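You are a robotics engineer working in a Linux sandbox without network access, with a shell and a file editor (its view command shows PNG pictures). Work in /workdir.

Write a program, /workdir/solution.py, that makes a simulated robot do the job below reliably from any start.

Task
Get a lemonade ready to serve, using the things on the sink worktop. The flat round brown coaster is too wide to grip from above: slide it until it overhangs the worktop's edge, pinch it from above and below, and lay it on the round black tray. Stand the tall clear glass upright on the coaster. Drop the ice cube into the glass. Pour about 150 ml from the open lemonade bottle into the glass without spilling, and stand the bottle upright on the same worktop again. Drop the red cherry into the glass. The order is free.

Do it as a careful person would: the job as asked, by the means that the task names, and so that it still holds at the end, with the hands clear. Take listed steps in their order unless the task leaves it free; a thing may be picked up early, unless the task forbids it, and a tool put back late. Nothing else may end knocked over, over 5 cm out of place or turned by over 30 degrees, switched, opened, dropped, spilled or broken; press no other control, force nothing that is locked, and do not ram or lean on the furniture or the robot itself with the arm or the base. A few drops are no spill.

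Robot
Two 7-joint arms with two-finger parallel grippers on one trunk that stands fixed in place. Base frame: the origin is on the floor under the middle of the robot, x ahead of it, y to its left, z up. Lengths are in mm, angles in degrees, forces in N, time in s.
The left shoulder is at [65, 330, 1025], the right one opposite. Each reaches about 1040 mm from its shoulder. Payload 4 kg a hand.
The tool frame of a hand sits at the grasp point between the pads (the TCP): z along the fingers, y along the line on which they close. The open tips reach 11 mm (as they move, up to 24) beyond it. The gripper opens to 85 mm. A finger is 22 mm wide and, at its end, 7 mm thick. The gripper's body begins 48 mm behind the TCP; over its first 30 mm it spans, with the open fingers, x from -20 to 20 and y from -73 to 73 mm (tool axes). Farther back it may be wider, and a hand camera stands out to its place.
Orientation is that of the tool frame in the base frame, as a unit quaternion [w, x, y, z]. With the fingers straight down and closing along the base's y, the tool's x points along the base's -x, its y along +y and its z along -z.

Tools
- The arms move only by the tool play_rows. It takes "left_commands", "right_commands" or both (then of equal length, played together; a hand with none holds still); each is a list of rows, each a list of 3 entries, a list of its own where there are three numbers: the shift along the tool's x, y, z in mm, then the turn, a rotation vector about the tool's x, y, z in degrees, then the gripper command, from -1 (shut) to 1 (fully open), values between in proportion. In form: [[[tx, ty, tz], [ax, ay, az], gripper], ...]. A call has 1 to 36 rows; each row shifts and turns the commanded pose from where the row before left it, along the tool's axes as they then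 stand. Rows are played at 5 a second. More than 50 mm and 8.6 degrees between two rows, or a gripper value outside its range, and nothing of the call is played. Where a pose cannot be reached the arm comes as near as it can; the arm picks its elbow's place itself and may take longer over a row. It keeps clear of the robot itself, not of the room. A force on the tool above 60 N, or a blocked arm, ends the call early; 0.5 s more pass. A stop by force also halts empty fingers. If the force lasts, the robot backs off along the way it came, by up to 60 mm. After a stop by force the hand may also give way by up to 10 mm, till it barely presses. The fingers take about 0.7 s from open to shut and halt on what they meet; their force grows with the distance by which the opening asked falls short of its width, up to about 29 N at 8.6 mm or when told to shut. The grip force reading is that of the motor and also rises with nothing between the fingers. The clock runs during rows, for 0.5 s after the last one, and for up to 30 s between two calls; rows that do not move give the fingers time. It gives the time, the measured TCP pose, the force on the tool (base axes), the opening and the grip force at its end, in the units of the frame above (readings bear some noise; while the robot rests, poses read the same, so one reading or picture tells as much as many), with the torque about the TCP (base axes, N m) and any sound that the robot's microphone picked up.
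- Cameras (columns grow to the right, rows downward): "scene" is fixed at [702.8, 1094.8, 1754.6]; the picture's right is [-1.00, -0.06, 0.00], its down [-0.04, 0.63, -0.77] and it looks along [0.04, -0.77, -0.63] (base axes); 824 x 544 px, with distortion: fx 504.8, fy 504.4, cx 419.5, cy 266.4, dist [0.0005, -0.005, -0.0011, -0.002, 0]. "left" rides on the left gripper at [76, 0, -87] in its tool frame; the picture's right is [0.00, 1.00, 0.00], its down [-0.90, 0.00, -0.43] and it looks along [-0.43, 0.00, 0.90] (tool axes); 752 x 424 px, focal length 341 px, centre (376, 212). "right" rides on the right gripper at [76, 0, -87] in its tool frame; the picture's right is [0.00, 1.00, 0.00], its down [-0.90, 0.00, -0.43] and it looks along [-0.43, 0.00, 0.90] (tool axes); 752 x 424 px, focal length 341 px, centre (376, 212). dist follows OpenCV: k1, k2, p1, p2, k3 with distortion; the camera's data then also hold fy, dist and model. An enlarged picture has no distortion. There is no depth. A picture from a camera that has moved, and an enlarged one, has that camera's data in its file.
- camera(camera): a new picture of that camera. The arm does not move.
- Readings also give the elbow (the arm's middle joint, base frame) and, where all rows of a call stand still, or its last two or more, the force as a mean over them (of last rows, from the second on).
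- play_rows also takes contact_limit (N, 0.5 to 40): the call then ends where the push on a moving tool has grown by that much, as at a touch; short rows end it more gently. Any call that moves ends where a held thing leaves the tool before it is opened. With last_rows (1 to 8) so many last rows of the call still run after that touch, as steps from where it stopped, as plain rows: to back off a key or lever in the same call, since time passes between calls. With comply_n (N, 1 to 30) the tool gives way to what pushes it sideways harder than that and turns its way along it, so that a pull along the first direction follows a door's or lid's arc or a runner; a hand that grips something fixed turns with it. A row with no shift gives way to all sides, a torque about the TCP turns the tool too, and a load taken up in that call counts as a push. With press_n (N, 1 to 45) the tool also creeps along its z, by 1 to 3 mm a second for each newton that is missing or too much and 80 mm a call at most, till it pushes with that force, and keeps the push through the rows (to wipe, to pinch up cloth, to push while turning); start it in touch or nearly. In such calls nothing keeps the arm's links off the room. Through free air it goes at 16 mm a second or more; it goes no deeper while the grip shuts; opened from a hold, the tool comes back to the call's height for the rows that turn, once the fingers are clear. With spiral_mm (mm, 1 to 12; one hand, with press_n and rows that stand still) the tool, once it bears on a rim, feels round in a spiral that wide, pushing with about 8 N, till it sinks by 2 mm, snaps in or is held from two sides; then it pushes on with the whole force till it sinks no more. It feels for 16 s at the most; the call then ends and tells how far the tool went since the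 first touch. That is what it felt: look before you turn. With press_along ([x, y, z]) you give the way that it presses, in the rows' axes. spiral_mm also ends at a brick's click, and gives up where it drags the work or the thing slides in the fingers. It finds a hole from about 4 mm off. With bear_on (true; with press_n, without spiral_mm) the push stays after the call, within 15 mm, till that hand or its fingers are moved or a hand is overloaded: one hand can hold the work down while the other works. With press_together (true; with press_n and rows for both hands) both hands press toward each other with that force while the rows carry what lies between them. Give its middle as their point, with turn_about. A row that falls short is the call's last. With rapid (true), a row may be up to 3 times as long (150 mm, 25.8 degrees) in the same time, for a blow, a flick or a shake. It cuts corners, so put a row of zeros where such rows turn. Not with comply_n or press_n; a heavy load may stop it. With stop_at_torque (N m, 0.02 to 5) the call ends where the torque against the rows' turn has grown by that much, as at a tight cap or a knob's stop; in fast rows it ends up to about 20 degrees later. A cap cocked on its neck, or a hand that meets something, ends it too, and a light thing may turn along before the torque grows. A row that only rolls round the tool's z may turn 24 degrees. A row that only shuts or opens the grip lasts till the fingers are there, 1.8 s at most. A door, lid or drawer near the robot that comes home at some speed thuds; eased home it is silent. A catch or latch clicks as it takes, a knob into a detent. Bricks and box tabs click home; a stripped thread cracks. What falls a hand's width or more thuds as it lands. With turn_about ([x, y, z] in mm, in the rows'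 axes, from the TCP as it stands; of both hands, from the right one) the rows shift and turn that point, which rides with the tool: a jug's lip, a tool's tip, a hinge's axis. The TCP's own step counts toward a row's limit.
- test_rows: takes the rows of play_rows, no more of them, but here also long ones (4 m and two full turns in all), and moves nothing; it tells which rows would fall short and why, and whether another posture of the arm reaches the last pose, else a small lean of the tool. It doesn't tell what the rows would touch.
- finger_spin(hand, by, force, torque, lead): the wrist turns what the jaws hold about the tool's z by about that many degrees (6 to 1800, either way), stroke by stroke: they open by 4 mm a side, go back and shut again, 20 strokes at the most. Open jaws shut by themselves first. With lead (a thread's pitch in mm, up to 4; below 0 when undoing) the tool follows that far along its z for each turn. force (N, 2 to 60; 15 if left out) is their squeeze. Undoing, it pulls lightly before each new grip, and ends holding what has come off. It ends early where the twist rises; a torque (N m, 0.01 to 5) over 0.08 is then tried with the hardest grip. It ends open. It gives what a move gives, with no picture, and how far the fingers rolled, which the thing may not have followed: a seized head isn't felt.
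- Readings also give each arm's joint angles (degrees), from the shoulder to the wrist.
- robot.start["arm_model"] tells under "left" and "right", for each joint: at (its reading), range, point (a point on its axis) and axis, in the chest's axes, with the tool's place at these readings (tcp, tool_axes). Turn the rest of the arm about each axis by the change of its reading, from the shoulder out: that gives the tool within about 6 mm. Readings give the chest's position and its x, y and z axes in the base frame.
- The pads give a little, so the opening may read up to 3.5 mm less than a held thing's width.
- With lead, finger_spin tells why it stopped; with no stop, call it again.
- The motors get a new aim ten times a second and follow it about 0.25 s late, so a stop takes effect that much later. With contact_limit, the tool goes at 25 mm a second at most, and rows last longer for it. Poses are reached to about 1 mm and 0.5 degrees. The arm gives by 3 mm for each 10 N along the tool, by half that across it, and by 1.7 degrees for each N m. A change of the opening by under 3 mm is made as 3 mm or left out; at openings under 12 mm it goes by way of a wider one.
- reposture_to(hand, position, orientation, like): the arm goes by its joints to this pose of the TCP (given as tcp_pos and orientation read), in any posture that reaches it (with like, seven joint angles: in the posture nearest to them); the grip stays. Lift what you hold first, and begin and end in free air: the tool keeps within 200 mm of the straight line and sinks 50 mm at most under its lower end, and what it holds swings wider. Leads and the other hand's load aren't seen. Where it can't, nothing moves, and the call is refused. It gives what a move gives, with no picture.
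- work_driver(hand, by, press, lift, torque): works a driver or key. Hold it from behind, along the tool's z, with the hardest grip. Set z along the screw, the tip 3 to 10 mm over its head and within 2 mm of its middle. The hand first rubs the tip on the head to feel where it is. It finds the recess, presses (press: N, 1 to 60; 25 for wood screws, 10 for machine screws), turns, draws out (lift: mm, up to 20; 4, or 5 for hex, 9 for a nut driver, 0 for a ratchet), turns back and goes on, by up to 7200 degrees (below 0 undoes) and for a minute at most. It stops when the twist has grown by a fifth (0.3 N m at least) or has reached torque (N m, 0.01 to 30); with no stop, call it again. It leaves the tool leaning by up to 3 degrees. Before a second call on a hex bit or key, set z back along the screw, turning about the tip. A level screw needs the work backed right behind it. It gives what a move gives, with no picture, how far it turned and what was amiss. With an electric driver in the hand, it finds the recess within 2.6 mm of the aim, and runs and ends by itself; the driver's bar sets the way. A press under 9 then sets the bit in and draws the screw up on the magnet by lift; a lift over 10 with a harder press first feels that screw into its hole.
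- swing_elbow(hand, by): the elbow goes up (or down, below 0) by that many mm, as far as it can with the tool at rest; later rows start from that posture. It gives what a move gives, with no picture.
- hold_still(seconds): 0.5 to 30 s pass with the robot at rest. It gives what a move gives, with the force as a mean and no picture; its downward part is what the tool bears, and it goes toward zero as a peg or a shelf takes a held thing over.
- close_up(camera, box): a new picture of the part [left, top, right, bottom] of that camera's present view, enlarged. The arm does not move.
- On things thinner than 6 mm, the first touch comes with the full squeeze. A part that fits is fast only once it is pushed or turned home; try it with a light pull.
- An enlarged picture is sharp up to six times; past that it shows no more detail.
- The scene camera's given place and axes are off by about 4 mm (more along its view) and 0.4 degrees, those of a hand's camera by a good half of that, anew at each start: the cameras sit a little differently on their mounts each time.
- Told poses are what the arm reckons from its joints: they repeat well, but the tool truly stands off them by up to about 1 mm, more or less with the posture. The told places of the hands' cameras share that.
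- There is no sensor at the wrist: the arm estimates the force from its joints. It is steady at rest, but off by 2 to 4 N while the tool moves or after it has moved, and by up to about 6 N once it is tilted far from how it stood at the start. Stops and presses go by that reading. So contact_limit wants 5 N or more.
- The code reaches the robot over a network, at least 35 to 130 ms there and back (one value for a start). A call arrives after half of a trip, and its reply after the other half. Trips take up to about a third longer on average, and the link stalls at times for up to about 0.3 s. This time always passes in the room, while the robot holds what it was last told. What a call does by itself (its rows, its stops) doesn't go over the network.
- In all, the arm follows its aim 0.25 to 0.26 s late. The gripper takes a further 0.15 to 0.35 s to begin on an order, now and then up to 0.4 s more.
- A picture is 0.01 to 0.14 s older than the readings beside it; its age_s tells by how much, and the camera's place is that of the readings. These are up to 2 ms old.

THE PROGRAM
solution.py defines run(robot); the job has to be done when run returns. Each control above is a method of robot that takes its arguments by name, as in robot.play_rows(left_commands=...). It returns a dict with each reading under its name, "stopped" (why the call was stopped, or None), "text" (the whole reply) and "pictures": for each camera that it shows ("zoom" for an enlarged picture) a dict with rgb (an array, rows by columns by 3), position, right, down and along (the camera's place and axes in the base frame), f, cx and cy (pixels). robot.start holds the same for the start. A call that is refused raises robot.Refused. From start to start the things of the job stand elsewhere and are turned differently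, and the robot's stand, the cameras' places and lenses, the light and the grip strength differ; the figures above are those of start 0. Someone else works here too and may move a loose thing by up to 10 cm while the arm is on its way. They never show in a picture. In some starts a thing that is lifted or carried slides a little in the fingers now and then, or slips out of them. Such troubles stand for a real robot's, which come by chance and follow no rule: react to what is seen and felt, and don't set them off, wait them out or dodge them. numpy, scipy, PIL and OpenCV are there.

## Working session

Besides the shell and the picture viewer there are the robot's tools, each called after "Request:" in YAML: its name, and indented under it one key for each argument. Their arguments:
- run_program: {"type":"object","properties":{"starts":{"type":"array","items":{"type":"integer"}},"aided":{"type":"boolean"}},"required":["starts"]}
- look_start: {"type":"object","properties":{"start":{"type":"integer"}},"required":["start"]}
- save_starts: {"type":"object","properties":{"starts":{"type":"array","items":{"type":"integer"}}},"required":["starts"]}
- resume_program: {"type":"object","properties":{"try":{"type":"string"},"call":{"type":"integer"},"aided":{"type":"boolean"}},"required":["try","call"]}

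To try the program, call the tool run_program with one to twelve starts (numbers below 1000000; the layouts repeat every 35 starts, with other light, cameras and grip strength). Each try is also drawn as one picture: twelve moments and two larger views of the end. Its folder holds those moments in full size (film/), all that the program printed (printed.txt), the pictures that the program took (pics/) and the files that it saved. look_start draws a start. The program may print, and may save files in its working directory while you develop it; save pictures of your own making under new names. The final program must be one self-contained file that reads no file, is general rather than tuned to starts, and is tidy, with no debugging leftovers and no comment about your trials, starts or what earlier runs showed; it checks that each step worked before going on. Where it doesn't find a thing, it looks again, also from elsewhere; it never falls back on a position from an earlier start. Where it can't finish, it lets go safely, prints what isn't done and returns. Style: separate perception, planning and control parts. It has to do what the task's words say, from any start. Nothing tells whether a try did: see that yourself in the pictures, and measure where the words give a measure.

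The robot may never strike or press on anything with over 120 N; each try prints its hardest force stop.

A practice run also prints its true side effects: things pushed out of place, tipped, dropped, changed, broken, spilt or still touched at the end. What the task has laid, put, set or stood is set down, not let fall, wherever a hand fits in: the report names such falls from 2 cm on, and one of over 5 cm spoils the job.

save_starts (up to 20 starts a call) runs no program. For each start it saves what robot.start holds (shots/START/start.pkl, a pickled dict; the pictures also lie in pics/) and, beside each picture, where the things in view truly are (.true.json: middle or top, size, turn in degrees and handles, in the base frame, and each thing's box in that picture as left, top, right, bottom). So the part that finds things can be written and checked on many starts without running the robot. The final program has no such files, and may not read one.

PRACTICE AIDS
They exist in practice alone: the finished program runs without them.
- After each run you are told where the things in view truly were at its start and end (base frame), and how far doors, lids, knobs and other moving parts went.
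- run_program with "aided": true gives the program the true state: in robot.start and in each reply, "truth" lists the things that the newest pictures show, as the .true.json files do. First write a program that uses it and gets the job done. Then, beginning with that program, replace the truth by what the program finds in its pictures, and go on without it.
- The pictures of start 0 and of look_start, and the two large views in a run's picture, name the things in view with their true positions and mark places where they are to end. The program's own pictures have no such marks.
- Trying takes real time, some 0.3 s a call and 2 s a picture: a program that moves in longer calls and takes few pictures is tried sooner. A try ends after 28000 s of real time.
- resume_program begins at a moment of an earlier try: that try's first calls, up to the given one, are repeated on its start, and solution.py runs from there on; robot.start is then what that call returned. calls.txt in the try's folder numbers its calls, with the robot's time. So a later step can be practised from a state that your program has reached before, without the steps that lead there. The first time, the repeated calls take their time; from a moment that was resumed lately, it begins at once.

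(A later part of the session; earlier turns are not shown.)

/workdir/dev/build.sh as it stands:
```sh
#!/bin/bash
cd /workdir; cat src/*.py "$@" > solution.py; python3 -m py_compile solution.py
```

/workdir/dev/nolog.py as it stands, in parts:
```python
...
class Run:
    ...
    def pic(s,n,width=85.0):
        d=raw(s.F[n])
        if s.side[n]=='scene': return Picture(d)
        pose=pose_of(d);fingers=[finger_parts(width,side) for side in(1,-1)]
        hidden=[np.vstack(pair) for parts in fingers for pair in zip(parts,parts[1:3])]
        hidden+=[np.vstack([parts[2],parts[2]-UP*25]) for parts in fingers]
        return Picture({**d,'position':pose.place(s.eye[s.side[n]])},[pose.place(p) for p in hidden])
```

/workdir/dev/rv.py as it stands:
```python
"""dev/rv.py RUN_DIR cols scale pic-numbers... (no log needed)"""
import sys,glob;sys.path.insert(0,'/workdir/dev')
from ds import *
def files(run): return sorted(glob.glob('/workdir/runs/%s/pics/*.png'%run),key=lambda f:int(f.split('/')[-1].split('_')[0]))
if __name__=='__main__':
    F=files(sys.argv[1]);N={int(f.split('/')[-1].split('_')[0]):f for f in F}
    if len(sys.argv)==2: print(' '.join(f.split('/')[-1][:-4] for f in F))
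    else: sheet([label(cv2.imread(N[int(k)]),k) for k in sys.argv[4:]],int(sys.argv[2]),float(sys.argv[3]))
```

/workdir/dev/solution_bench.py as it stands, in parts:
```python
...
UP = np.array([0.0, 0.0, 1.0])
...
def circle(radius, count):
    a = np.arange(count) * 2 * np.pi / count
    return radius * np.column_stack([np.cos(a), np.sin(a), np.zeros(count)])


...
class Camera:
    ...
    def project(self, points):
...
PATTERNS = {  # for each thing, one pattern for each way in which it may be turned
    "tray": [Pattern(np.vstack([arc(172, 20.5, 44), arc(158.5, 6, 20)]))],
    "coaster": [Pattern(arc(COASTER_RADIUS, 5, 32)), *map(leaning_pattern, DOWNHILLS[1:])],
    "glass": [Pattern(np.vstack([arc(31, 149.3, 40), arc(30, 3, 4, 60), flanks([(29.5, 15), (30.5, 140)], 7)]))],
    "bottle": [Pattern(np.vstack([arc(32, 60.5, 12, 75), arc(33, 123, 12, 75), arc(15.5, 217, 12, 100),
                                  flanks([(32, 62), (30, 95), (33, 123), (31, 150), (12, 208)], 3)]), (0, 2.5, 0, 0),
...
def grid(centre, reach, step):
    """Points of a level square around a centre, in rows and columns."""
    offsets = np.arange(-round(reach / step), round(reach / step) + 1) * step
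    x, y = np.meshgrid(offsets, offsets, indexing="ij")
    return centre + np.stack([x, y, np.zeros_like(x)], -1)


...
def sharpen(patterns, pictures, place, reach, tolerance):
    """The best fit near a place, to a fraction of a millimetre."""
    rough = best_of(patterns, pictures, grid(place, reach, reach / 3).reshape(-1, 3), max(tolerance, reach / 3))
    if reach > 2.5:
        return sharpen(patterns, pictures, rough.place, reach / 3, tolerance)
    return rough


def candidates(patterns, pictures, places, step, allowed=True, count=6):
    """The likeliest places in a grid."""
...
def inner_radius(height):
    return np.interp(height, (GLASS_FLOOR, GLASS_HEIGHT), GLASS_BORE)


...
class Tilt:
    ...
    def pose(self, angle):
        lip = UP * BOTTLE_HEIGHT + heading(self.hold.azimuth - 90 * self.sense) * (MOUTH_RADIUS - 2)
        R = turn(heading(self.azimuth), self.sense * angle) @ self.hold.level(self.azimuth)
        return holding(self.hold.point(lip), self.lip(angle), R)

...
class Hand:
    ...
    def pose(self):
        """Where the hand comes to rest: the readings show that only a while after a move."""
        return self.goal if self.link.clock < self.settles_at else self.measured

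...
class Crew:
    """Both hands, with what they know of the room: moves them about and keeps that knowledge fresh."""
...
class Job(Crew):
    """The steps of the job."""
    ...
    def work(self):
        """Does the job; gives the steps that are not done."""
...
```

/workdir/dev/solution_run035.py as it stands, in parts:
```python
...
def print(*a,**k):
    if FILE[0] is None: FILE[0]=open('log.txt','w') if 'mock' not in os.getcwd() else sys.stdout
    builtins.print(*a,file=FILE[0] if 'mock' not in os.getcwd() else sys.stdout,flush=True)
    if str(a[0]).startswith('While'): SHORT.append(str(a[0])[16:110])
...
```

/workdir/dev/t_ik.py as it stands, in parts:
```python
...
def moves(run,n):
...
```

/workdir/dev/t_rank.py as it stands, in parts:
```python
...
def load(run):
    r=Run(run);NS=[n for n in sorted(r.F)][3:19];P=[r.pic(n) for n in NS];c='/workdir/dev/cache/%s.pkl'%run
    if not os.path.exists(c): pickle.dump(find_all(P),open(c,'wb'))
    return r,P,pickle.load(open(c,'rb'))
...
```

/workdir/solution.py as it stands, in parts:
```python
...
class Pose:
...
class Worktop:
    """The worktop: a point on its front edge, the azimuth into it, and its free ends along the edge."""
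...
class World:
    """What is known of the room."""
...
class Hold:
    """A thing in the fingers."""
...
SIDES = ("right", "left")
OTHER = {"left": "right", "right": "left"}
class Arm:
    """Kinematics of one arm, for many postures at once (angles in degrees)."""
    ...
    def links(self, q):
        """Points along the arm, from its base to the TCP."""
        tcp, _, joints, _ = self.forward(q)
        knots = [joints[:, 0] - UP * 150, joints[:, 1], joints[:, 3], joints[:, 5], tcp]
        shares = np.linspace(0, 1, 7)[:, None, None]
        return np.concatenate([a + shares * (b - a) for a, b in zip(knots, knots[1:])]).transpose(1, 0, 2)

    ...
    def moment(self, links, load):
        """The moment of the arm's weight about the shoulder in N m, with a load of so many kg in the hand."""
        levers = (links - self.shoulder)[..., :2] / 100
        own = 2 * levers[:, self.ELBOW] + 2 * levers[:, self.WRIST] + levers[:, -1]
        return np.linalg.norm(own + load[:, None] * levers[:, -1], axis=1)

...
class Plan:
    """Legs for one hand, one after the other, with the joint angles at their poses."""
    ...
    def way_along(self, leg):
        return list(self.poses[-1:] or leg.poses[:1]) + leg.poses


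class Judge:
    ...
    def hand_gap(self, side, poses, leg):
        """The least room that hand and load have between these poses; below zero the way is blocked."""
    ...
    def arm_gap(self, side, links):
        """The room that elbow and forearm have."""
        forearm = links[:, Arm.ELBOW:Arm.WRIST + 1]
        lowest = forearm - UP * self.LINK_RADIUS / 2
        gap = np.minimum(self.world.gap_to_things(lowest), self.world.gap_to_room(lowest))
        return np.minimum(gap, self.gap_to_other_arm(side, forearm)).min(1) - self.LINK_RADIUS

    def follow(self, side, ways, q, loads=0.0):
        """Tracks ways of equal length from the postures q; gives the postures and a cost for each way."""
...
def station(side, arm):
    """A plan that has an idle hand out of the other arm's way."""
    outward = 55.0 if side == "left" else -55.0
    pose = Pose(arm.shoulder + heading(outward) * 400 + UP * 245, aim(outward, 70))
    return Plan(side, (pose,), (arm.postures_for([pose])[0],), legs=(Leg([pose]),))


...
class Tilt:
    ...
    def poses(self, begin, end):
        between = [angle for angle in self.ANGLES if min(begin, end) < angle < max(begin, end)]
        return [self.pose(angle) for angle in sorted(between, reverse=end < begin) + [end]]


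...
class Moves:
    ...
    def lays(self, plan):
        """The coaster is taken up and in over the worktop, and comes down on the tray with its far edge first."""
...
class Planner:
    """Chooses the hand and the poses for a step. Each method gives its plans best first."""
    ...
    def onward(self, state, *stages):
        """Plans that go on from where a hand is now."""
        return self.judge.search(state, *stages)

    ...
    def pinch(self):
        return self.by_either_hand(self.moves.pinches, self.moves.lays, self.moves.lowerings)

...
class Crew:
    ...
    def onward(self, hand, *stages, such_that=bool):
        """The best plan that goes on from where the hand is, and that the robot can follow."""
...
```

```bash
cd /workdir; cat src/40_control.py; sed -n 80,100p runs/049_start272/calls.txt | cut -c1-400
```

```text
# ======================================================================
# Control
# ======================================================================

FAST, STEADY, SLOW, CREEP = (45.0, 8.0), (24.0, 4.5), (12.0, 3.0), (2.5, 1.0)   # mm and degrees a row
ROWS_A_CALL = 36
GRIPS = {  # the openings asked in turn, and the widths that the thing may then have; soft things are eased into
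    "coaster": ((0.0,), 3, 10), "glass": ((0.0,), 56, 68), "ice": ((0.0,), 21, 30),
    "bottle": ((67.0, 55.0, 52.0, 49.0, 0.0), 52, 70), "cherry": ((28.0, 22.0, 16.5), 17, 21.5)}
FIRM = 20.0    # N from which no narrower opening is asked: a full squeeze can dent the bottle


class Trouble(Exception):
    """A step did not go as planned."""


class Link:
    """The calls to the robot, and its latest readings."""

    def __init__(self, robot):
        self.robot, self.readings = robot, robot.start

    @property
    def clock(self):
        return self.readings["clock"]

    def call(self, tool, **arguments):
        try:
            reply = getattr(self.robot, tool)(**arguments)
        except self.robot.Refused as refusal:
            raise Trouble(f"{tool} was refused: {refusal}") from refusal
        if "left_tcp_pos" in reply:
            self.readings = reply
        return reply


class Hand:
    """One arm with its gripper and its camera."""

    def __init__(self, link, side):
        self.link, self.side = link, side
        self.opening, self.hold = OPEN, None
        self.goal, self.settles_at = None, -1.0
        self.lens = Picture(link.readings["pictures"][side]).in_frame(self.measured)
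        self.eye = find_eye(self.lens)

    def reading(self, name):
        return self.link.readings[f"{self.side}_{name}"]

    @property
    def measured(self):
        w, x, y, z = self.reading("orientation")
        return Pose(np.array(self.reading("tcp_pos"), float), Rotation.from_quat([x, y, z, w]).as_matrix())

    @property
    def pose(self):
        """Where the hand comes to rest: the readings show that only a while after a move."""
        return self.goal if self.link.clock < self.settles_at else self.measured

    @property
    def posture(self):
        return np.array(self.reading("joint angles"), float)

    @property
    def width(self):
        return float(np.clip(self.reading("gripper_width"), 0.0, OPEN))

    @property
    def state(self):
        """The hand as it is now, as the beginning of a plan."""
        return Plan(self.side, (self.pose,), (self.posture,), self.hold)

    def has(self, name):
        """Whether something as wide as this thing keeps the fingers from the opening that is asked."""
        _, low, high = GRIPS[name]
        return max(low, self.opening + 1.0) <= self.width <= high

    def rows(self, poses):
        """The rows that lead through these poses, the first of which is where the hand stands."""
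        return [[a.local(b.p).tolist(), rotation_vector(a.R.T @ b.R).tolist(), 2 * self.opening / OPEN - 1]
                for a, b in zip(poses, poses[1:])]

    def play(self, poses, **options):
        """Plays a row for each step between the poses; gives the reason if the hand was stopped."""
        for begin in range(0, len(poses) - 1, ROWS_A_CALL):
            part, self.settles_at = poses[begin:begin + ROWS_A_CALL + 1], -1.0
            stopped = self.link.call("play_rows", **{f"{self.side}_commands": self.rows(part)}, **options)["stopped"]
            if stopped or (self.hold and not self.has(self.hold.name)):
                return stopped or "its load is gone"
            distance, angle = self.measured.gap(part[-1])
            if distance > 10 or angle > 4:
                return f"it fell short by {distance:.0f} mm and {angle:.0f} degrees"
            self.goal, self.settles_at = part[-1], self.link.clock + 0.8
        return None

    def can_follow(self, poses):
        reply = self.link.call("test_rows", **{f"{self.side}_commands": self.rows([self.pose, *poses])})
        return "fall short" not in reply["text"]

    def move(self, poses, pace=FAST):
        """Goes through the poses in straight lines, and makes sure of the arrival and of the load."""
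        passed = [self.pose]
        for pose in poses:
            if max(passed[-1].gap(pose)) > 0.7:
                passed += sweep([passed[-1], pose], *pace)
        stopped = self.play(passed[1:])
        if stopped:
            raise Trouble(f"the {self.side} hand was stopped: {stopped}")

    def carry(self, poses):
        """Like move, but makes sure first that the load has come up."""
        self.move(poses[:1], STEADY)
        self.move(poses[1:], STEADY)

    def nudge(self, pose):
        """Plays at least one row toward a pose, however near it is."""
        stopped = self.play(sweep([self.pose, pose], *SLOW))
        if stopped:
            raise Trouble(f"the {self.side} hand was stopped: {stopped}")

    def feel(self, pose, force=7.0):
        """Creeps toward a pose until something is touched; tells whether something was."""
        touched = self.play(sweep([self.pose, pose], *CREEP), contact_limit=force)
        if self.hold and not self.has(self.hold.name):
            raise Trouble(f"the {self.hold.name} has left the {self.side} hand")
        return bool(touched)

    def swing(self, pose, posture):
        """Goes by the joints into another posture; tells whether the robot found a way."""
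        x, y, z, w = Rotation.from_matrix(pose.R).as_quat().tolist()
        self.settles_at = -1.0
        try:
            stopped = self.link.call("reposture_to", hand=self.side, position=pose.p.tolist(),
                                     orientation=[w, x, y, z], like=posture.tolist())["stopped"]
        except Trouble:
            return False
        if stopped:
            raise Trouble(f"the {self.side} arm was stopped: {stopped}")
        return True

    def raise_elbow(self):
        self.link.call("swing_elbow", hand=self.side, by=400)

    def open_to(self, opening):
        self.opening, self.hold = float(min(opening, OPEN)), None
        self.play([self.pose] * 2)

    def take(self, hold):
        """Shuts the fingers and makes sure that the thing is between them."""
        wide = self.opening
        for opening in GRIPS[hold.name][0]:
            self.open_to(opening)
            if self.has(hold.name) and self.reading("finger_force") >= FIRM:
                break
        if not self.has(hold.name):
            width = self.width
            self.open_to(wide)
            raise Trouble(f"the fingers shut to {width:.0f} mm and did not hold the {hold.name}")
        self.hold = hold

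    def picture(self, around=None):
        """The camera's whole view, or the part of it around some points, enlarged."""
        if around is None:
            data = self.link.call("camera", camera=self.side)["pictures"][self.side]
        else:
            box = self.lens.box_around(self.pose.local(around))
            data = self.link.call("close_up", camera=self.side, box=box)["pictures"]["zoom"]
        pose, fingers = self.measured, [finger_parts(self.width, side) for side in (1, -1)]
        hidden = [np.vstack(pair) for parts in fingers for pair in zip(parts, parts[1:3])]
        hidden += [np.vstack([parts[2], parts[2] - UP * 25]) for parts in fingers]
        return Picture({**data, "position": pose.place(self.eye)}, [pose.place(part) for part in hidden])
80 169.8 s camera
81 169.9 s close_up
82 170.8 s test_rows
83 174.5 s play_rows
84 185.4 s reposture_to
85 187.4 s play_rows
86 187.5 s test_rows
87 187.5 s camera
88 187.7 s close_up
89 190.2 s play_rows
90 192.2 s play_rows
91 193.5 s play_rows
92 196.5 s play_rows
93 198.1 s play_rows
94 200.3 s play_rows
95 202.8 s play_rows
96 212.9 s reposture_to
97 213.8 s play_rows
98 222.1 s reposture_to
99 224.0 s play_rows
100 224.0 s test_rows
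```

```bash
cd /workdir/dev; export OMP_NUM_THREADS=1 OPENBLAS_NUM_THREADS=1; cp solution_final3.py solution_bench.py; cat > t_bore.py <<'EOF'
from nolog import *
from scipy import optimize
ims=[]
for run,foot in (("050_start254",(774,57,920)),("050_start256",(822,-3,920))):
    r=Run(run)
    for tag in ("poured","cherry"):
        want=cv2.imread(f"/workdir/runs/{run}/level_{tag}_0.png")
        n=next(n for n in sorted(r.F,reverse=True) if 'zoom' in r.F[n] and np.array_equal(cv2.imread(r.F[n]),want))
        p=r.pic(n);g=np.array(foot,float)
        # refine by the rim, as the camera sees it
        fit=sharpen(PATTERNS['glass'],[p],candidates(PATTERNS['glass'],[p],grid(g,12,3.),3.)[0],3.,1.0).place
        print(run,tag,n,fit.round(1),p.focal,np.linalg.norm(p.position-g).round())
        S=5;c=p.project(g+UP*85).astype(int);x0,y0=c[0]-70,c[1]-135
        im=cv2.resize(np.clip((p.rgb[y0:y0+270,x0:x0+140,::-1].astype(float)-40)*2,0,255).astype(np.uint8),None,fx=S,fy=S,interpolation=cv2.INTER_CUBIC)
        lev={("050_start254","poured"):73.5,("050_start254","cherry"):82.5,("050_start256","poured"):72,("050_start256","cherry"):82}[run,tag]
        for rad,h,col in ((32,150,(0,255,0)),(29.5,150,(0,0,255)),(float(inner_radius(lev)),lev,(0,0,255)),(30,0,(0,255,0))):
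            a=np.radians(np.arange(0,360,10));P=fit+np.c_[rad*np.cos(a),rad*np.sin(a),np.full(len(a),h)]
            for q in (p.project(P)-(x0,y0)+.5)*S: cv2.circle(im,(int(q[0]),int(q[1])),2,col,-1)
        ims.append(im)
cv2.imwrite('v.png',np.hstack(ims[::2]+ims[1:2]))
EOF
python t_bore.py
```

```text
050_start254 poured 341 [774.3  67.7 920. ] [566.3 566.3] 399.0
050_start254 cherry 418 [770.7  58.3 920. ] [562.8 562.8] 399.0
050_start256 poured 351 [818.3  -5.7 920. ] [577.7 577.7] 401.0
050_start256 cherry 427 [819.7  -4.3 920. ] [576.2 576.2] 405.0
```

View /workdir/dev/v.png

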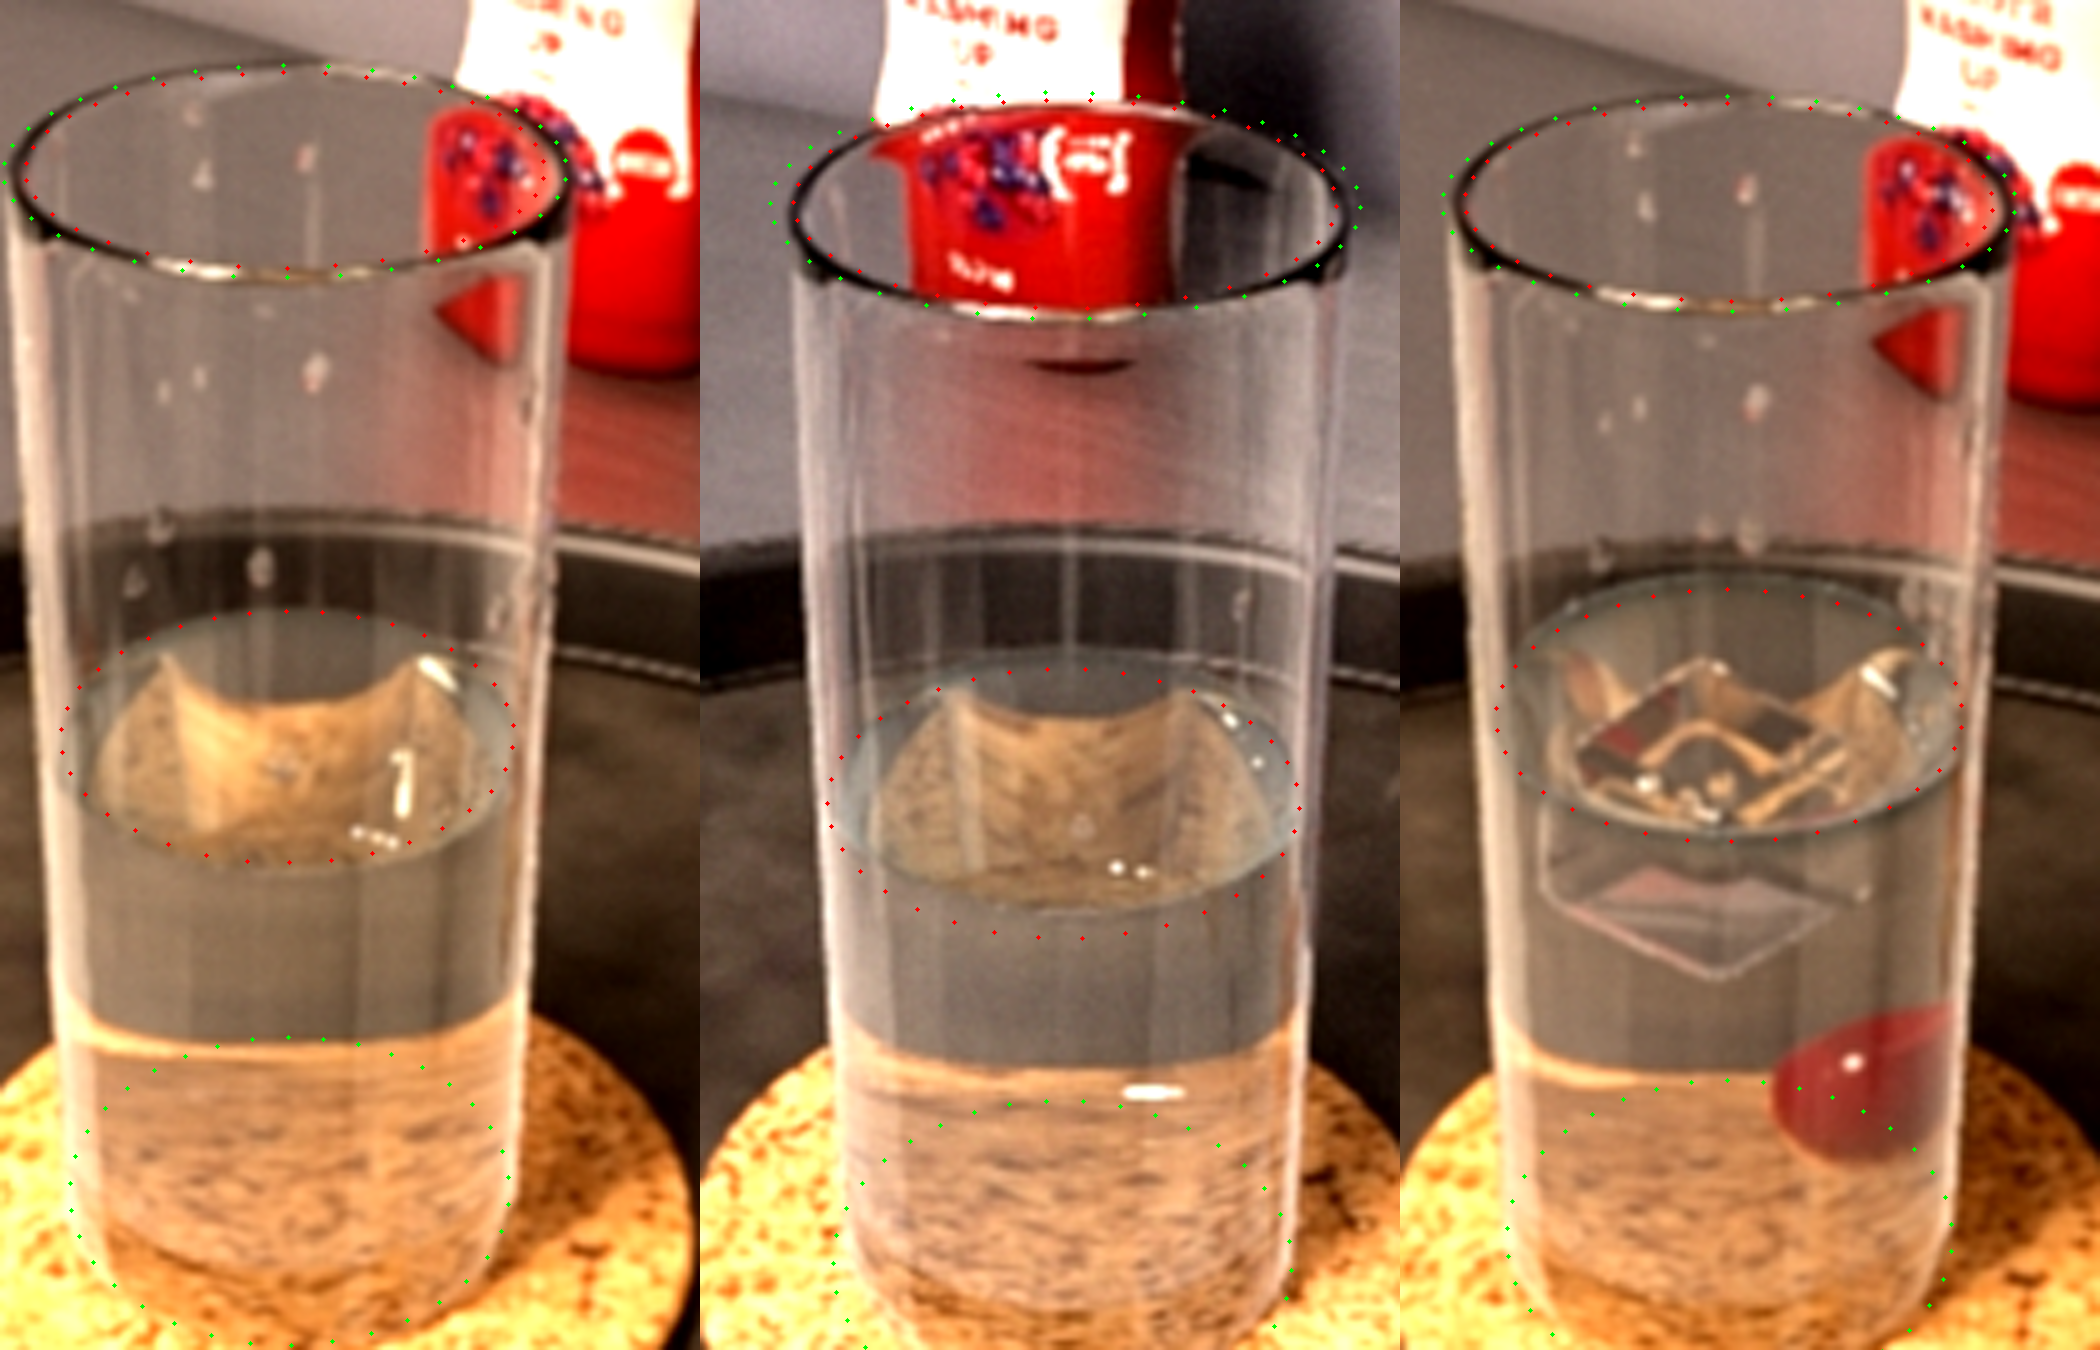

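```bash
cd /workdir
cat > dev/exp_272.py <<'EOF'


# ---- experiment: keep the state in which the planner finds no way on ----
_onward = Crew.onward


class Stop(BaseException):
    pass


def _kept_onward(self, hand, *stages, **more):
    import pickle
    state = dict(side=hand.side, p=hand.pose.p, R=hand.pose.R, q=hand.posture, hold=vars(hand.hold),
                 world={k: (vars(v) if hasattr(v, "__dict__") else v) for k, v in vars(self.world).items()},
                 other=[(h.pose.p, h.pose.R, h.posture) for h in self.hands.values() if h is not hand][0],
                 model=self.link.robot.start["arm_model"],
                 chest=(self.link.robot.start["chest position"], self.link.robot.start["chest axes"]))
    pickle.dump(state, open("state.pkl", "wb"))
    try:
        _onward(self, hand, *stages, **more)
        print("a way was found")
    except Trouble as t:
        print(t)
    raise Stop


Crew.onward = _kept_onward


def run(robot):
    try:
        Job(robot).work()
    except Stop:
        pass
EOF
dev/build.sh dev/exp_272.py; cat src/15_world.py
```

```text
# ======================================================================
# The room and the hand
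# ======================================================================

SHAPES = {  # upright cylinders that enclose a thing: radius, height
    "tray": [(TRAY_RADIUS, TRAY_FLOOR)],
    "coaster": [(COASTER_RADIUS, COASTER_THICKNESS)],
    "glass": [(GLASS_RADIUS, GLASS_HEIGHT)],
    "bottle": [(BOTTLE_RADIUS, 165.0), (24.0, 195.0), (17.0, BOTTLE_HEIGHT)],
    "ice": [(17.0, ICE_HEIGHT)],
    "cherry": [(CHERRY_RADIUS + 1, 2 * CHERRY_RADIUS)],
    "cap": [(16.0, 16.0)],
}
BOTTLE_PROFILE = [(30, 0), (32, 10), (32, 45), (32, 80), (32, 120), (31, 145), (27, 165), (21, 185),
                  (16, 205), (16, 214), (MOUTH_RADIUS, BOTTLE_HEIGHT)]


@lru_cache
def body_points(name):
    """Points on the surface of an upright thing, from the middle of its foot."""
    radius, height = SHAPES[name][0]
    profile = [(radius, z) for z in np.linspace(0, height, 2 + int(height // 50))]
    return np.vstack([circle(r, 16) + UP * z for r, z in (BOTTLE_PROFILE if name == "bottle" else profile)])


@dataclass
class Worktop:
    """The worktop: a point on its front edge, the azimuth into it, and its free ends along the edge."""
    origin: np.ndarray
    azimuth: float
    right_end: float = -620.0
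    left_end: float = 620.0

    @property
    def height(self):
        return self.origin[2]

    def at(self, inward, leftward, above=0.0):
        return self.origin + inward * heading(self.azimuth) + leftward * heading(self.azimuth + 90) + above * UP

    def coordinates(self, points):
        offset = points - self.origin
        return offset @ heading(self.azimuth), offset @ heading(self.azimuth + 90)

    def surface(self, border):
        """Points all over the worktop, but for a border."""
        return np.array([self.at(inward, leftward) for inward in np.linspace(border, WORKTOP_DEPTH - border, 15)
                         for leftward in np.linspace(self.right_end + border, self.left_end - border, 30)])

    def margin(self, points):
        """How far points lie inside the worktop's outline."""
        inward, leftward = self.coordinates(points)
        return np.minimum(np.minimum(inward, WORKTOP_DEPTH - inward),
                          np.minimum(leftward - self.right_end, self.left_end - leftward))


@dataclass
class World:
    """What is known of the room."""
    worktop: Worktop
    places: dict                                   # name -> middle of the thing's foot
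    clutter: list = field(default_factory=list)    # (place, radius, height) of what else stands there
    ice_yaw: float = 0.0
    downhill: float = None                         # where the coaster slopes down, if it may lean on something

    def with_place(self, name, place):
        """The same room with one thing elsewhere, or without it."""
        places = {**self.places, name: place}
        return replace(self, places={key: value for key, value in places.items() if value is not None})

    def with_move(self, name, place):
        """The same room with one thing elsewhere, and with it whatever it bears."""
        old, reach = self.places[name], SHAPES[name][0][0]
        return replace(self, places={key: at + place - old if at[2] > old[2] and apart(at, old) < reach else at
                                     for key, at in self.places.items()}).with_place(name, place)

    def with_fall(self, name, point):
        """The same room with a thing that has come loose above a point, and has not been seen since."""
        fallen = self.with_place(name, self.set_down(name, point))
        return replace(fallen, downhill=0.0) if name == "coaster" else fallen

    def rests_on(self, name, base, within):
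        return name in self.places and base in self.places and apart(self.places[name], self.places[base]) < within

    def set_down(self, name, points):
        """The points at the height at which this thing would stand there."""
        points = np.array(points, float)
        points[..., 2] = self.worktop.height
        for base, reach, rise in (("tray", TRAY_RADIUS - 10, TRAY_FLOOR),
                                  ("coaster", COASTER_RADIUS - 5, COASTER_THICKNESS),
                                  ("glass", GLASS_RADIUS - 5, GLASS_FLOOR)):
            if base == name:
                break
            if base in self.places:
                over = np.linalg.norm((points - self.places[base])[..., :2], axis=-1) < reach
                points[..., 2] = np.where(over, self.places[base][2] + rise, points[..., 2])
        if name == "coaster":
            balanced = np.abs(self.beyond_rim(points)) < 8
            points[..., 2] = np.where(balanced, self.worktop.height + TRAY_RIM, points[..., 2])
        return points

    def beyond_rim(self, points):
        """How far points lie outside the crest of the tray's rim."""
        return np.linalg.norm((points - self.places["tray"])[..., :2], axis=-1) - (TRAY_RADIUS - 7)

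    def cylinders(self, but=()):
        """Place, radius and height of the cylinders that enclose the things."""
        return self.clutter + [(place, *shape) for name, place in self.places.items() if name not in but
                               for shape in SHAPES[name]]

    def bodies(self, but=()):
        """For each of those cylinders: points that enclose it with some room to spare."""
        return [place + np.vstack([circle(radius + 7, 12) + UP * z for z in np.linspace(0, height + 4, 8)])
                for place, radius, height in self.cylinders(but)]

    def rim(self):
        """For each short piece of the tray's rim: points that enclose it."""
        posts = self.places["tray"] + np.array([circle(radius, 24) + UP * z for z in (0, TRAY_RIM + 2)
                                                for radius in (TRAY_RADIUS - 20, TRAY_RADIUS + 4)])
        return list(np.vstack([posts, np.roll(posts, 1, 1)]).swapaxes(0, 1))

    def gap_to_room(self, points):
        """Distance of points from the worktop, the wall behind it and the tray's floor."""
        inward, _ = self.worktop.coordinates(points)
        gap = np.minimum(np.maximum(-inward, points[..., 2] - self.worktop.height), WORKTOP_DEPTH - 20 - inward)
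        return np.minimum(gap, gap_to_cylinder(points, self.places["tray"], *SHAPES["tray"][0]))

    def gap_to_things(self, points, ignore=()):
        """Distance of points from the tray's rim and from the things that are not ignored."""
        gap = np.maximum(np.abs(self.beyond_rim(points)) - 7, points[..., 2] - self.places["tray"][2] - TRAY_RIM)
        for cylinder in self.cylinders(but=("tray", *ignore)):
            gap = np.minimum(gap, gap_to_cylinder(points, *cylinder))
        return gap


# The hand, in its tool frame.
OPEN, WRIST_LENGTH = 85.0, 310.0
EYE = np.array([76.0, 0.0, -87.0])
PAD_POINTS = 16


def fingertip(opening):
    """How far the fingers reach beyond the TCP: they swing forward as they shut."""
    return float(np.sqrt(57.5 ** 2 - (opening / 2 - 5.7) ** 2) - 33.0)


def corners(xs, ys, zs):
    return np.array(list(itertools.product(xs, ys, zs)), float)


def finger_parts(opening, side):
    """Corners of a finger's pad, of its back and of its linkage."""
    half, tip = opening / 2, fingertip(opening)
    parts = (corners((-11, 11), (half, half + 7), (tip, tip - 20)),
             corners((-14, 14), (half + 14,), (tip - 22,)),
             corners((-14, 14), (half + 31,), (tip - 45,)),
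             corners((-18, 18), (62 + 0.2 * half,), (-64 - 0.55 * half,)))
    return [part * [1, side, 1] for part in parts]


@lru_cache
def hand_points(opening):
    """Points on the surface of hand and wrist; the pads come first."""
    left, right = finger_parts(opening, 1), finger_parts(opening, -1)
    rings = [circle(radius, 12) + UP * z for radius, z in
             ((39, -85), (39, -120), (43, -155), (43, -190), (43, -225), (47, -260), (58, -WRIST_LENGTH))]
    fittings = [corners((-20, 0, 20), (-20, 0, 20), (-58,)), corners((64, 94), (-15, 15), (-76, -108)),
                corners((-62,), (-16, 16), (-72, -110)), corners((60, 85), (-45, 0, 45), (-140, -165))]
    return np.vstack([left[0], right[0], *left[1:], *right[1:], *rings, *fittings])


@dataclass
class Hold:
    """A thing in the fingers."""
    name: str
    foot: np.ndarray      # middle of its foot, in the tool frame
    upright: np.ndarray   # the tool's axes when it was taken

    @classmethod
    def of(cls, name, place, pose):
        return cls(name, pose.local(place), pose.R)

    def point(self, offset):
        """In the tool frame: the point of the thing that lay at this offset from its foot."""
        return self.foot + offset @ self.upright

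    def slid(self, shift):
        return replace(self, foot=self.point(shift))

    @cached_property
    def points(self):
        return self.point(body_points(self.name))

    @property
    def azimuth(self):
        """Where the hand pointed when it took the thing."""
        return azimuth_of(self.upright[:, 2])

    def level(self, azimuth):
        """Tool axes that keep the thing upright while the hand points toward this azimuth."""
        return turn(UP, azimuth - self.azimuth) @ self.upright
```

Request:
run_program:
  starts: [272]
  aided: true

```text
start 272: the program ran to its end; ended at 177 s after 92 calls; force stops 0; side effects: spare coaster is still touched; picture: runs/051_start272/film.png
truly, at the start (base frame, mm): coaster middle [717.0, -257.0, 913.0], turned 176.0 degrees; round tray middle [720.0, 150.0, 922.0], turned 180.0 degrees; tall glass middle [764.0, -136.0, 985.0], turned 1.0 degrees; ice cube middle [781.0, 419.0, 922.0], turned 116.0 degrees; lemonade bottle middle [619.0, 602.0, 1026.0], turned -28.0 degrees; right sink unit worktop top [788.0, 191.0, 910.0], turned -90.0 degrees; cocktail cherry middle [560.0, -30.0, 919.0], turned -180.0 degrees
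truly, at the end (base frame, mm): coaster middle [490.0, -257.0, 913.0], turned 169.0 degrees; round tray middle [720.0, 150.0, 922.0], turned 180.0 degrees; tall glass middle [764.0, -136.0, 985.0], turned 1.0 degrees; ice cube middle [781.0, 419.0, 922.0], turned 116.0 degrees; lemonade bottle middle [619.0, 602.0, 1026.0], turned -28.0 degrees; right sink unit worktop top [788.0, 191.0, 910.0], turned -90.0 degrees; cocktail cherry middle [560.0, -30.0, 919.0], turned -180.0 degrees
truly, parts that move: spray bottle trigger turns from 0 (shut) to 20 (open) degrees: -0 at the start, -0 to -0 on the way, -0 at the end
the left hand has no way to go on
```

```bash
cd /workdir; dev/build.sh; cmp solution.py dev/solution_final3.py && echo restored; ls runs/051_start272
```

```text
restored
calls.txt
film
film.png
pics
printed.txt
solution.py
state.pkl
```

```bash
cd /workdir/dev; export OMP_NUM_THREADS=1 OPENBLAS_NUM_THREADS=1; cat > t_272.py <<'EOF'
import pickle,sys
sys.path.insert(0,'/workdir')
from solution import *
s=pickle.load(open('/workdir/runs/051_start272/state.pkl','rb'))
w=dict(s['world']);w['worktop']=Worktop(**w['worktop']);world=World(**w)
arms={k:Arm(s['model'][k],*s['chest']) for k in SIDES}
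hold=Hold(s['hold']['name'],s['hold']['foot'],s['hold']['upright'])
side=s['side'];st=Plan(side,(Pose(s['p'],s['R']),),(s['q'],),hold)
ot=Plan(OTHER[side],(Pose(*s['other'][:2]),),(s['other'][2],))
P=Planner(arms,world,{side:st,OTHER[side]:ot})
print(side,s['p'].round(),s['q'].round(),'other',s['other'][0].round(),s['other'][2].round())
print({k:v.round() for k,v in world.places.items()},world.worktop,[(c[0].round(),c[1],c[2]) for c in world.clutter])
print('station',station(OTHER[side],arms[OTHER[side]]).poses[0].p.round(),station(OTHER[side],arms[OTHER[side]]).postures[0].round())
J=P.judge;arm=arms[side]
L=arm.links(s['q'][None]);print('arm gap now',J.arm_gap(side,L),'reserve',J.STRENGTH-arm.moment(L,0.),'elbow',L[0,Arm.ELBOW].round(),'wrist',L[0,Arm.WRIST].round())
for leg in list(P.moves.lays(st))[:36:3]:
    way=st.way_along(leg)
    q,c=J.follow(side,[way],s['q'][None])
    print(round(leg.cost,2),'hand gap',round(J.hand_gap(side,way,leg),1),'cost',c.round(2),[round(J.hand_gap(side,way[i:i+2],leg),1) for i in range(4)],[J.arm_gap(side,arm.links(x[None])).round()[0] for x in q[0]])
print(len(P.onward(st,P.moves.lays)),len(P.onward(st,P.moves.lays,P.moves.lowerings)))
Q=Planner(arms,world,{k:station(k,arms[k]) for k in SIDES})
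for p in Q.pinch()[:6]: print(p.side,round(p.cost,2),p.poses[2].p.round(),p.postures[2].round())
EOF
python t_272.py
```

```text
left [ 449. -235.  913.] [ 83.  64.   8. 100. -62. -76. 101.] other [ 291. -659. 1271.] [-46.   1.   9.  68.  -0.  92.   0.]
{'tray': array([721., 147., 910.]), 'bottle': array([618., 600., 910.]), 'coaster': array([ 496., -252.,  910.]), 'cherry': array([560., -33., 910.]), 'cap': array([844., 497., 910.]), 'glass': array([ 762., -137.,  910.]), 'ice': array([782., 421., 910.])} Worktop(origin=array([473.11119431, 147.61054374, 910.        ]), azimuth=np.float64(-0.046930870448369966), right_end=-549.0, left_end=659.0) [(array([995., 289., 910.]), 60.0, 280.0), (array([955., -22., 910.]), 60.0, 280.0)]
station [ 289. -658. 1270.] [-55.   0.   0.  68.  -0.  91.   0.]Traceback (most recent call last):
  File "/workdir/dev/t_272.py", line 15, in <module>
    L=arm.links(s['q'][None]);print('arm gap now',J.arm_gap(side,L),'reserve',J.STRENGTH-arm.moment(L,0.),'elbow',L[0,Arm.ELBOW].round(),'wrist',L[0,Arm.WRIST].round())
                                                                                         ~~~~~~~~~~^^^^^^
  File "/workdir/solution.py", line 978, in moment
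    return np.linalg.norm(own + load[:, None] * levers[:, -1], axis=1)
                                ~~~~^^^^^^^^^
TypeError: 'float' object is not subscriptable
```

```bash
cd /workdir/dev; export OMP_NUM_THREADS=1 OPENBLAS_NUM_THREADS=1; sed -i 's/arm.moment(L,0.)/arm.moment(L,np.zeros(1))/' t_272.py; python t_272.py | tail -n +4; cat ../src/30_arm.py
```

```text
arm gap now [95.60364194] reserve [10.51588198] elbow [ 113.  -43. 1212.] wrist [ 160. -127.  912.]
1.2 hand gap -1.0 cost [0.] [-1.0, np.float64(98.9), np.float64(29.5), np.float64(38.2)] [np.float64(92.0), np.float64(199.0), np.float64(74.0), np.float64(115.0)]
2.5 hand gap -1.0 cost [0.] [-1.0, np.float64(98.9), np.float64(93.8), np.float64(38.2)] [np.float64(92.0), np.float64(95.0), np.float64(133.0), np.float64(114.0)]
1.25 hand gap -1.0 cost [0.] [-1.0, np.float64(98.9), np.float64(66.7), np.float64(38.2)] [np.float64(92.0), np.float64(199.0), np.float64(143.0), np.float64(138.0)]
1.7 hand gap -1.0 cost [0.] [-1.0, np.float64(98.9), np.float64(41.9), np.float64(38.2)] [np.float64(92.0), np.float64(93.0), np.float64(170.0), np.float64(166.0)]
0.45 hand gap -1.0 cost [0.] [-1.0, np.float64(98.9), np.float64(42.1), np.float64(38.2)] [np.float64(92.0), np.float64(199.0), np.float64(231.0), np.float64(166.0)]
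1.75 hand gap -1.0 cost [inf] [-1.0, np.float64(98.9), np.float64(100.9), np.float64(38.2)] [np.float64(92.0), np.float64(95.0), np.float64(250.0), np.float64(166.0)]
0.5 hand gap -1.0 cost [inf] [-1.0, np.float64(98.9), np.float64(72.5), np.float64(38.2)] [np.float64(92.0), np.float64(199.0), np.float64(324.0), np.float64(166.0)]
1.45 hand gap -1.0 cost [inf] [-1.0, np.float64(98.9), np.float64(42.2), np.float64(38.2)] [np.float64(92.0), np.float64(93.0), np.float64(231.0), np.float64(166.0)]
0.7 hand gap -1.0 cost [inf] [-1.0, np.float64(98.9), np.float64(42.3), np.float64(38.2)] [np.float64(92.0), np.float64(199.0), np.float64(231.0), np.float64(166.0)]
2.0 hand gap -1.0 cost [inf] [-1.0, np.float64(98.9), np.float64(99.0), np.float64(38.2)] [np.float64(92.0), np.float64(95.0), np.float64(314.0), np.float64(166.0)]
1.25 hand gap -1.0 cost [inf] [-1.0, np.float64(98.9), np.float64(64.4), np.float64(38.2)] [np.float64(92.0), np.float64(199.0), np.float64(252.0), np.float64(166.0)]
2.2 hand gap -1.0 cost [1.89] [-1.0, np.float64(98.9), np.float64(42.0), np.float64(38.2)] [np.float64(92.0), np.float64(93.0), np.float64(185.0), np.float64(162.0)]
0 0
left 5.96 [ 442. -243.  913.] [ 84.  66.   4.  88. -75. -79. 114.]
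left 5.97 [ 442. -243.  913.] [ 89.  67.  12.  88. 100.  73. -67.]
left 5.97 [ 442. -243.  913.] [ 84.  66.   4.  88. -75. -79. -66.]
left 6.0 [ 441. -233.  913.] [ 81.  63.   4. 100. -61. -79. 103.]
left 6.0 [ 441. -233.  913.] [ 81.  63.   4. 100. -61. -79. -77.]
left 6.21 [ 442. -243.  913.] [ 84.  66.   4.  88. -75. -79. 114.]


# ======================================================================
# Planning
# ======================================================================

SIDES = ("right", "left")
OTHER = {"left": "right", "right": "left"}


class Arm:
    """Kinematics of one arm, for many postures at once (angles in degrees)."""

    ELBOW, WRIST = 13, 20    # among the points along the arm

    def __init__(self, model, chest, chest_axes):
        axes = np.array(chest_axes, float)
        self.rest = np.array(model["at"])
        self.low, self.high = np.array(model["range"]).T
        self.points = np.array(chest) + np.array(model["point"]) @ axes
        self.axes = unit(np.array(model["axis"]) @ axes)
        self.tcp = np.array(chest) + np.array(model["tcp"]) @ axes
        self.tool = (np.array(model["tool_axes"]) @ axes).T
        self.skews = np.array([np.cross(np.eye(3), a) for a in self.axes])
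        self.shoulder = vec(self.points[0], self.points[1][2])

    def forward(self, q):
        """TCP, tool axes, and a point on and the direction of each joint's axis."""
        angles = np.radians(q - self.rest)[..., None, None]
        R = np.eye(3) + np.sin(angles) * self.skews + (1 - np.cos(angles)) * (self.skews @ self.skews)
        for k in range(1, 7):
            R[:, k] = R[:, k - 1] @ R[:, k]
        spans = np.diff(np.vstack([self.points, self.tcp]), axis=0)
        ends = self.points[0] + np.cumsum((R @ spans[..., None])[..., 0], 1)
        points = np.concatenate([np.tile(self.points[0], (len(q), 1, 1)), ends[:, :-1]], 1)
        return ends[:, -1], R[:, -1] @ self.tool, points, (R @ self.axes[..., None])[..., 0]

    def links(self, q):
        """Points along the arm, from its base to the TCP."""
        tcp, _, joints, _ = self.forward(q)
        knots = [joints[:, 0] - UP * 150, joints[:, 1], joints[:, 3], joints[:, 5], tcp]
        shares = np.linspace(0, 1, 7)[:, None, None]
        return np.concatenate([a + shares * (b - a) for a, b in zip(knots, knots[1:])]).transpose(1, 0, 2)

    def solve(self, q, poses, rounds, raise_elbow=False):
        """Postures near q that reach the poses, and what they miss in mm."""
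        p, R, lever = np.array([pose.p for pose in poses]), np.array([pose.R for pose in poses]), 250.0
        low, high = np.minimum(self.low, q), np.maximum(self.high, q)
        for step in range(rounds + 1):
            at, axes_now, points, axes = self.forward(q)
            rest = R @ axes_now.transpose(0, 2, 1)
            sine = (rest - rest.transpose(0, 2, 1))[:, [2, 0, 1], [1, 2, 0]] / 2 + 1e-9
            angle = np.arctan2(np.linalg.norm(sine, axis=1), (np.trace(rest, axis1=1, axis2=2) - 1) / 2)
            error = np.hstack([p - at, lever * angle[:, None] * unit(sine)])
            miss = np.linalg.norm(error, axis=1)
            if step == rounds:
                return q, miss
            J = np.concatenate([np.cross(axes, at[:, None] - points), lever * axes], 2)
            inverse = J @ np.linalg.inv(J.transpose(0, 2, 1) @ J + 100.0 * np.eye(6))
            wish = np.zeros_like(q)
            if raise_elbow and step < rounds - 2:
                wish[:, :3] = np.cross(axes[:, :3], points[:, 3:4] - points[:, :3])[..., 2] / 1500
                wish[:, 2] -= 0.05 * np.radians(q[:, 2])
                wish += 0.01 * (np.maximum(self.low + 25 - q, 0) - np.maximum(q - self.high + 25, 0))
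            error -= np.einsum("njk,nj->nk", J, wish)
            change = np.degrees(wish + np.einsum("njk,nk->nj", inverse, error))
            change /= np.maximum(1.0, np.abs(change).max(1, keepdims=True) / 25.0)
            q = np.clip(q + change, low, high)

    def postures_for(self, poses):
        """Elbow-up postures for the poses: all with the wrist bent down, then all with it bent up."""
        poses = poses * 2
        R = np.array([pose.R for pose in poses])
        wrist = np.array([pose.backed(WRIST_LENGTH).p for pose in poses]) - self.shoulder
        q = np.tile([0.0, 25.0, 0.0, 95.0, 0.0, 50.0, 0.0], (len(poses), 1))
        q[:, 0] = np.degrees(np.arctan2(wrist[:, 1], wrist[:, 0])) * np.sign(self.axes[0][2])
        q[len(poses) // 2:, 5] *= -1
        _, axes_now, _, axes = self.forward(q)
        rest = axes_now.transpose(0, 2, 1) @ R
        roll = np.arctan2(rest[:, 1, 0] - rest[:, 0, 1], rest[:, 0, 0] + rest[:, 1, 1])
        q[:, 6] = np.degrees(roll) * np.sign(np.einsum("nk,nk->n", axes[:, 6], axes_now[:, :, 2]))
        return self.solve(np.clip(q, self.low, self.high), poses, 25, raise_elbow=True)[0]

    def elbow_height(self, q):
        return self.links(q)[:, self.ELBOW, 2] - self.shoulder[2]

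    def moment(self, links, load):
        """The moment of the arm's weight about the shoulder in N m, with a load of so many kg in the hand."""
        levers = (links - self.shoulder)[..., :2] / 100
        own = 2 * levers[:, self.ELBOW] + 2 * levers[:, self.WRIST] + levers[:, -1]
        return np.linalg.norm(own + load[:, None] * levers[:, -1], axis=1)

    def swivel(self, links):
        """Degrees by which the plane of upper arm and forearm leans to one side."""
        normals = unit(np.cross(links[:, self.ELBOW] - self.shoulder, links[:, self.WRIST] - self.shoulder) + 1e-6)
        return np.degrees(np.arcsin(np.abs(normals[:, 2])))

    def slack(self, q):
        """Degrees left to the nearest joint limit."""
        return np.minimum(q - self.low, self.high - q).min(-1)
```

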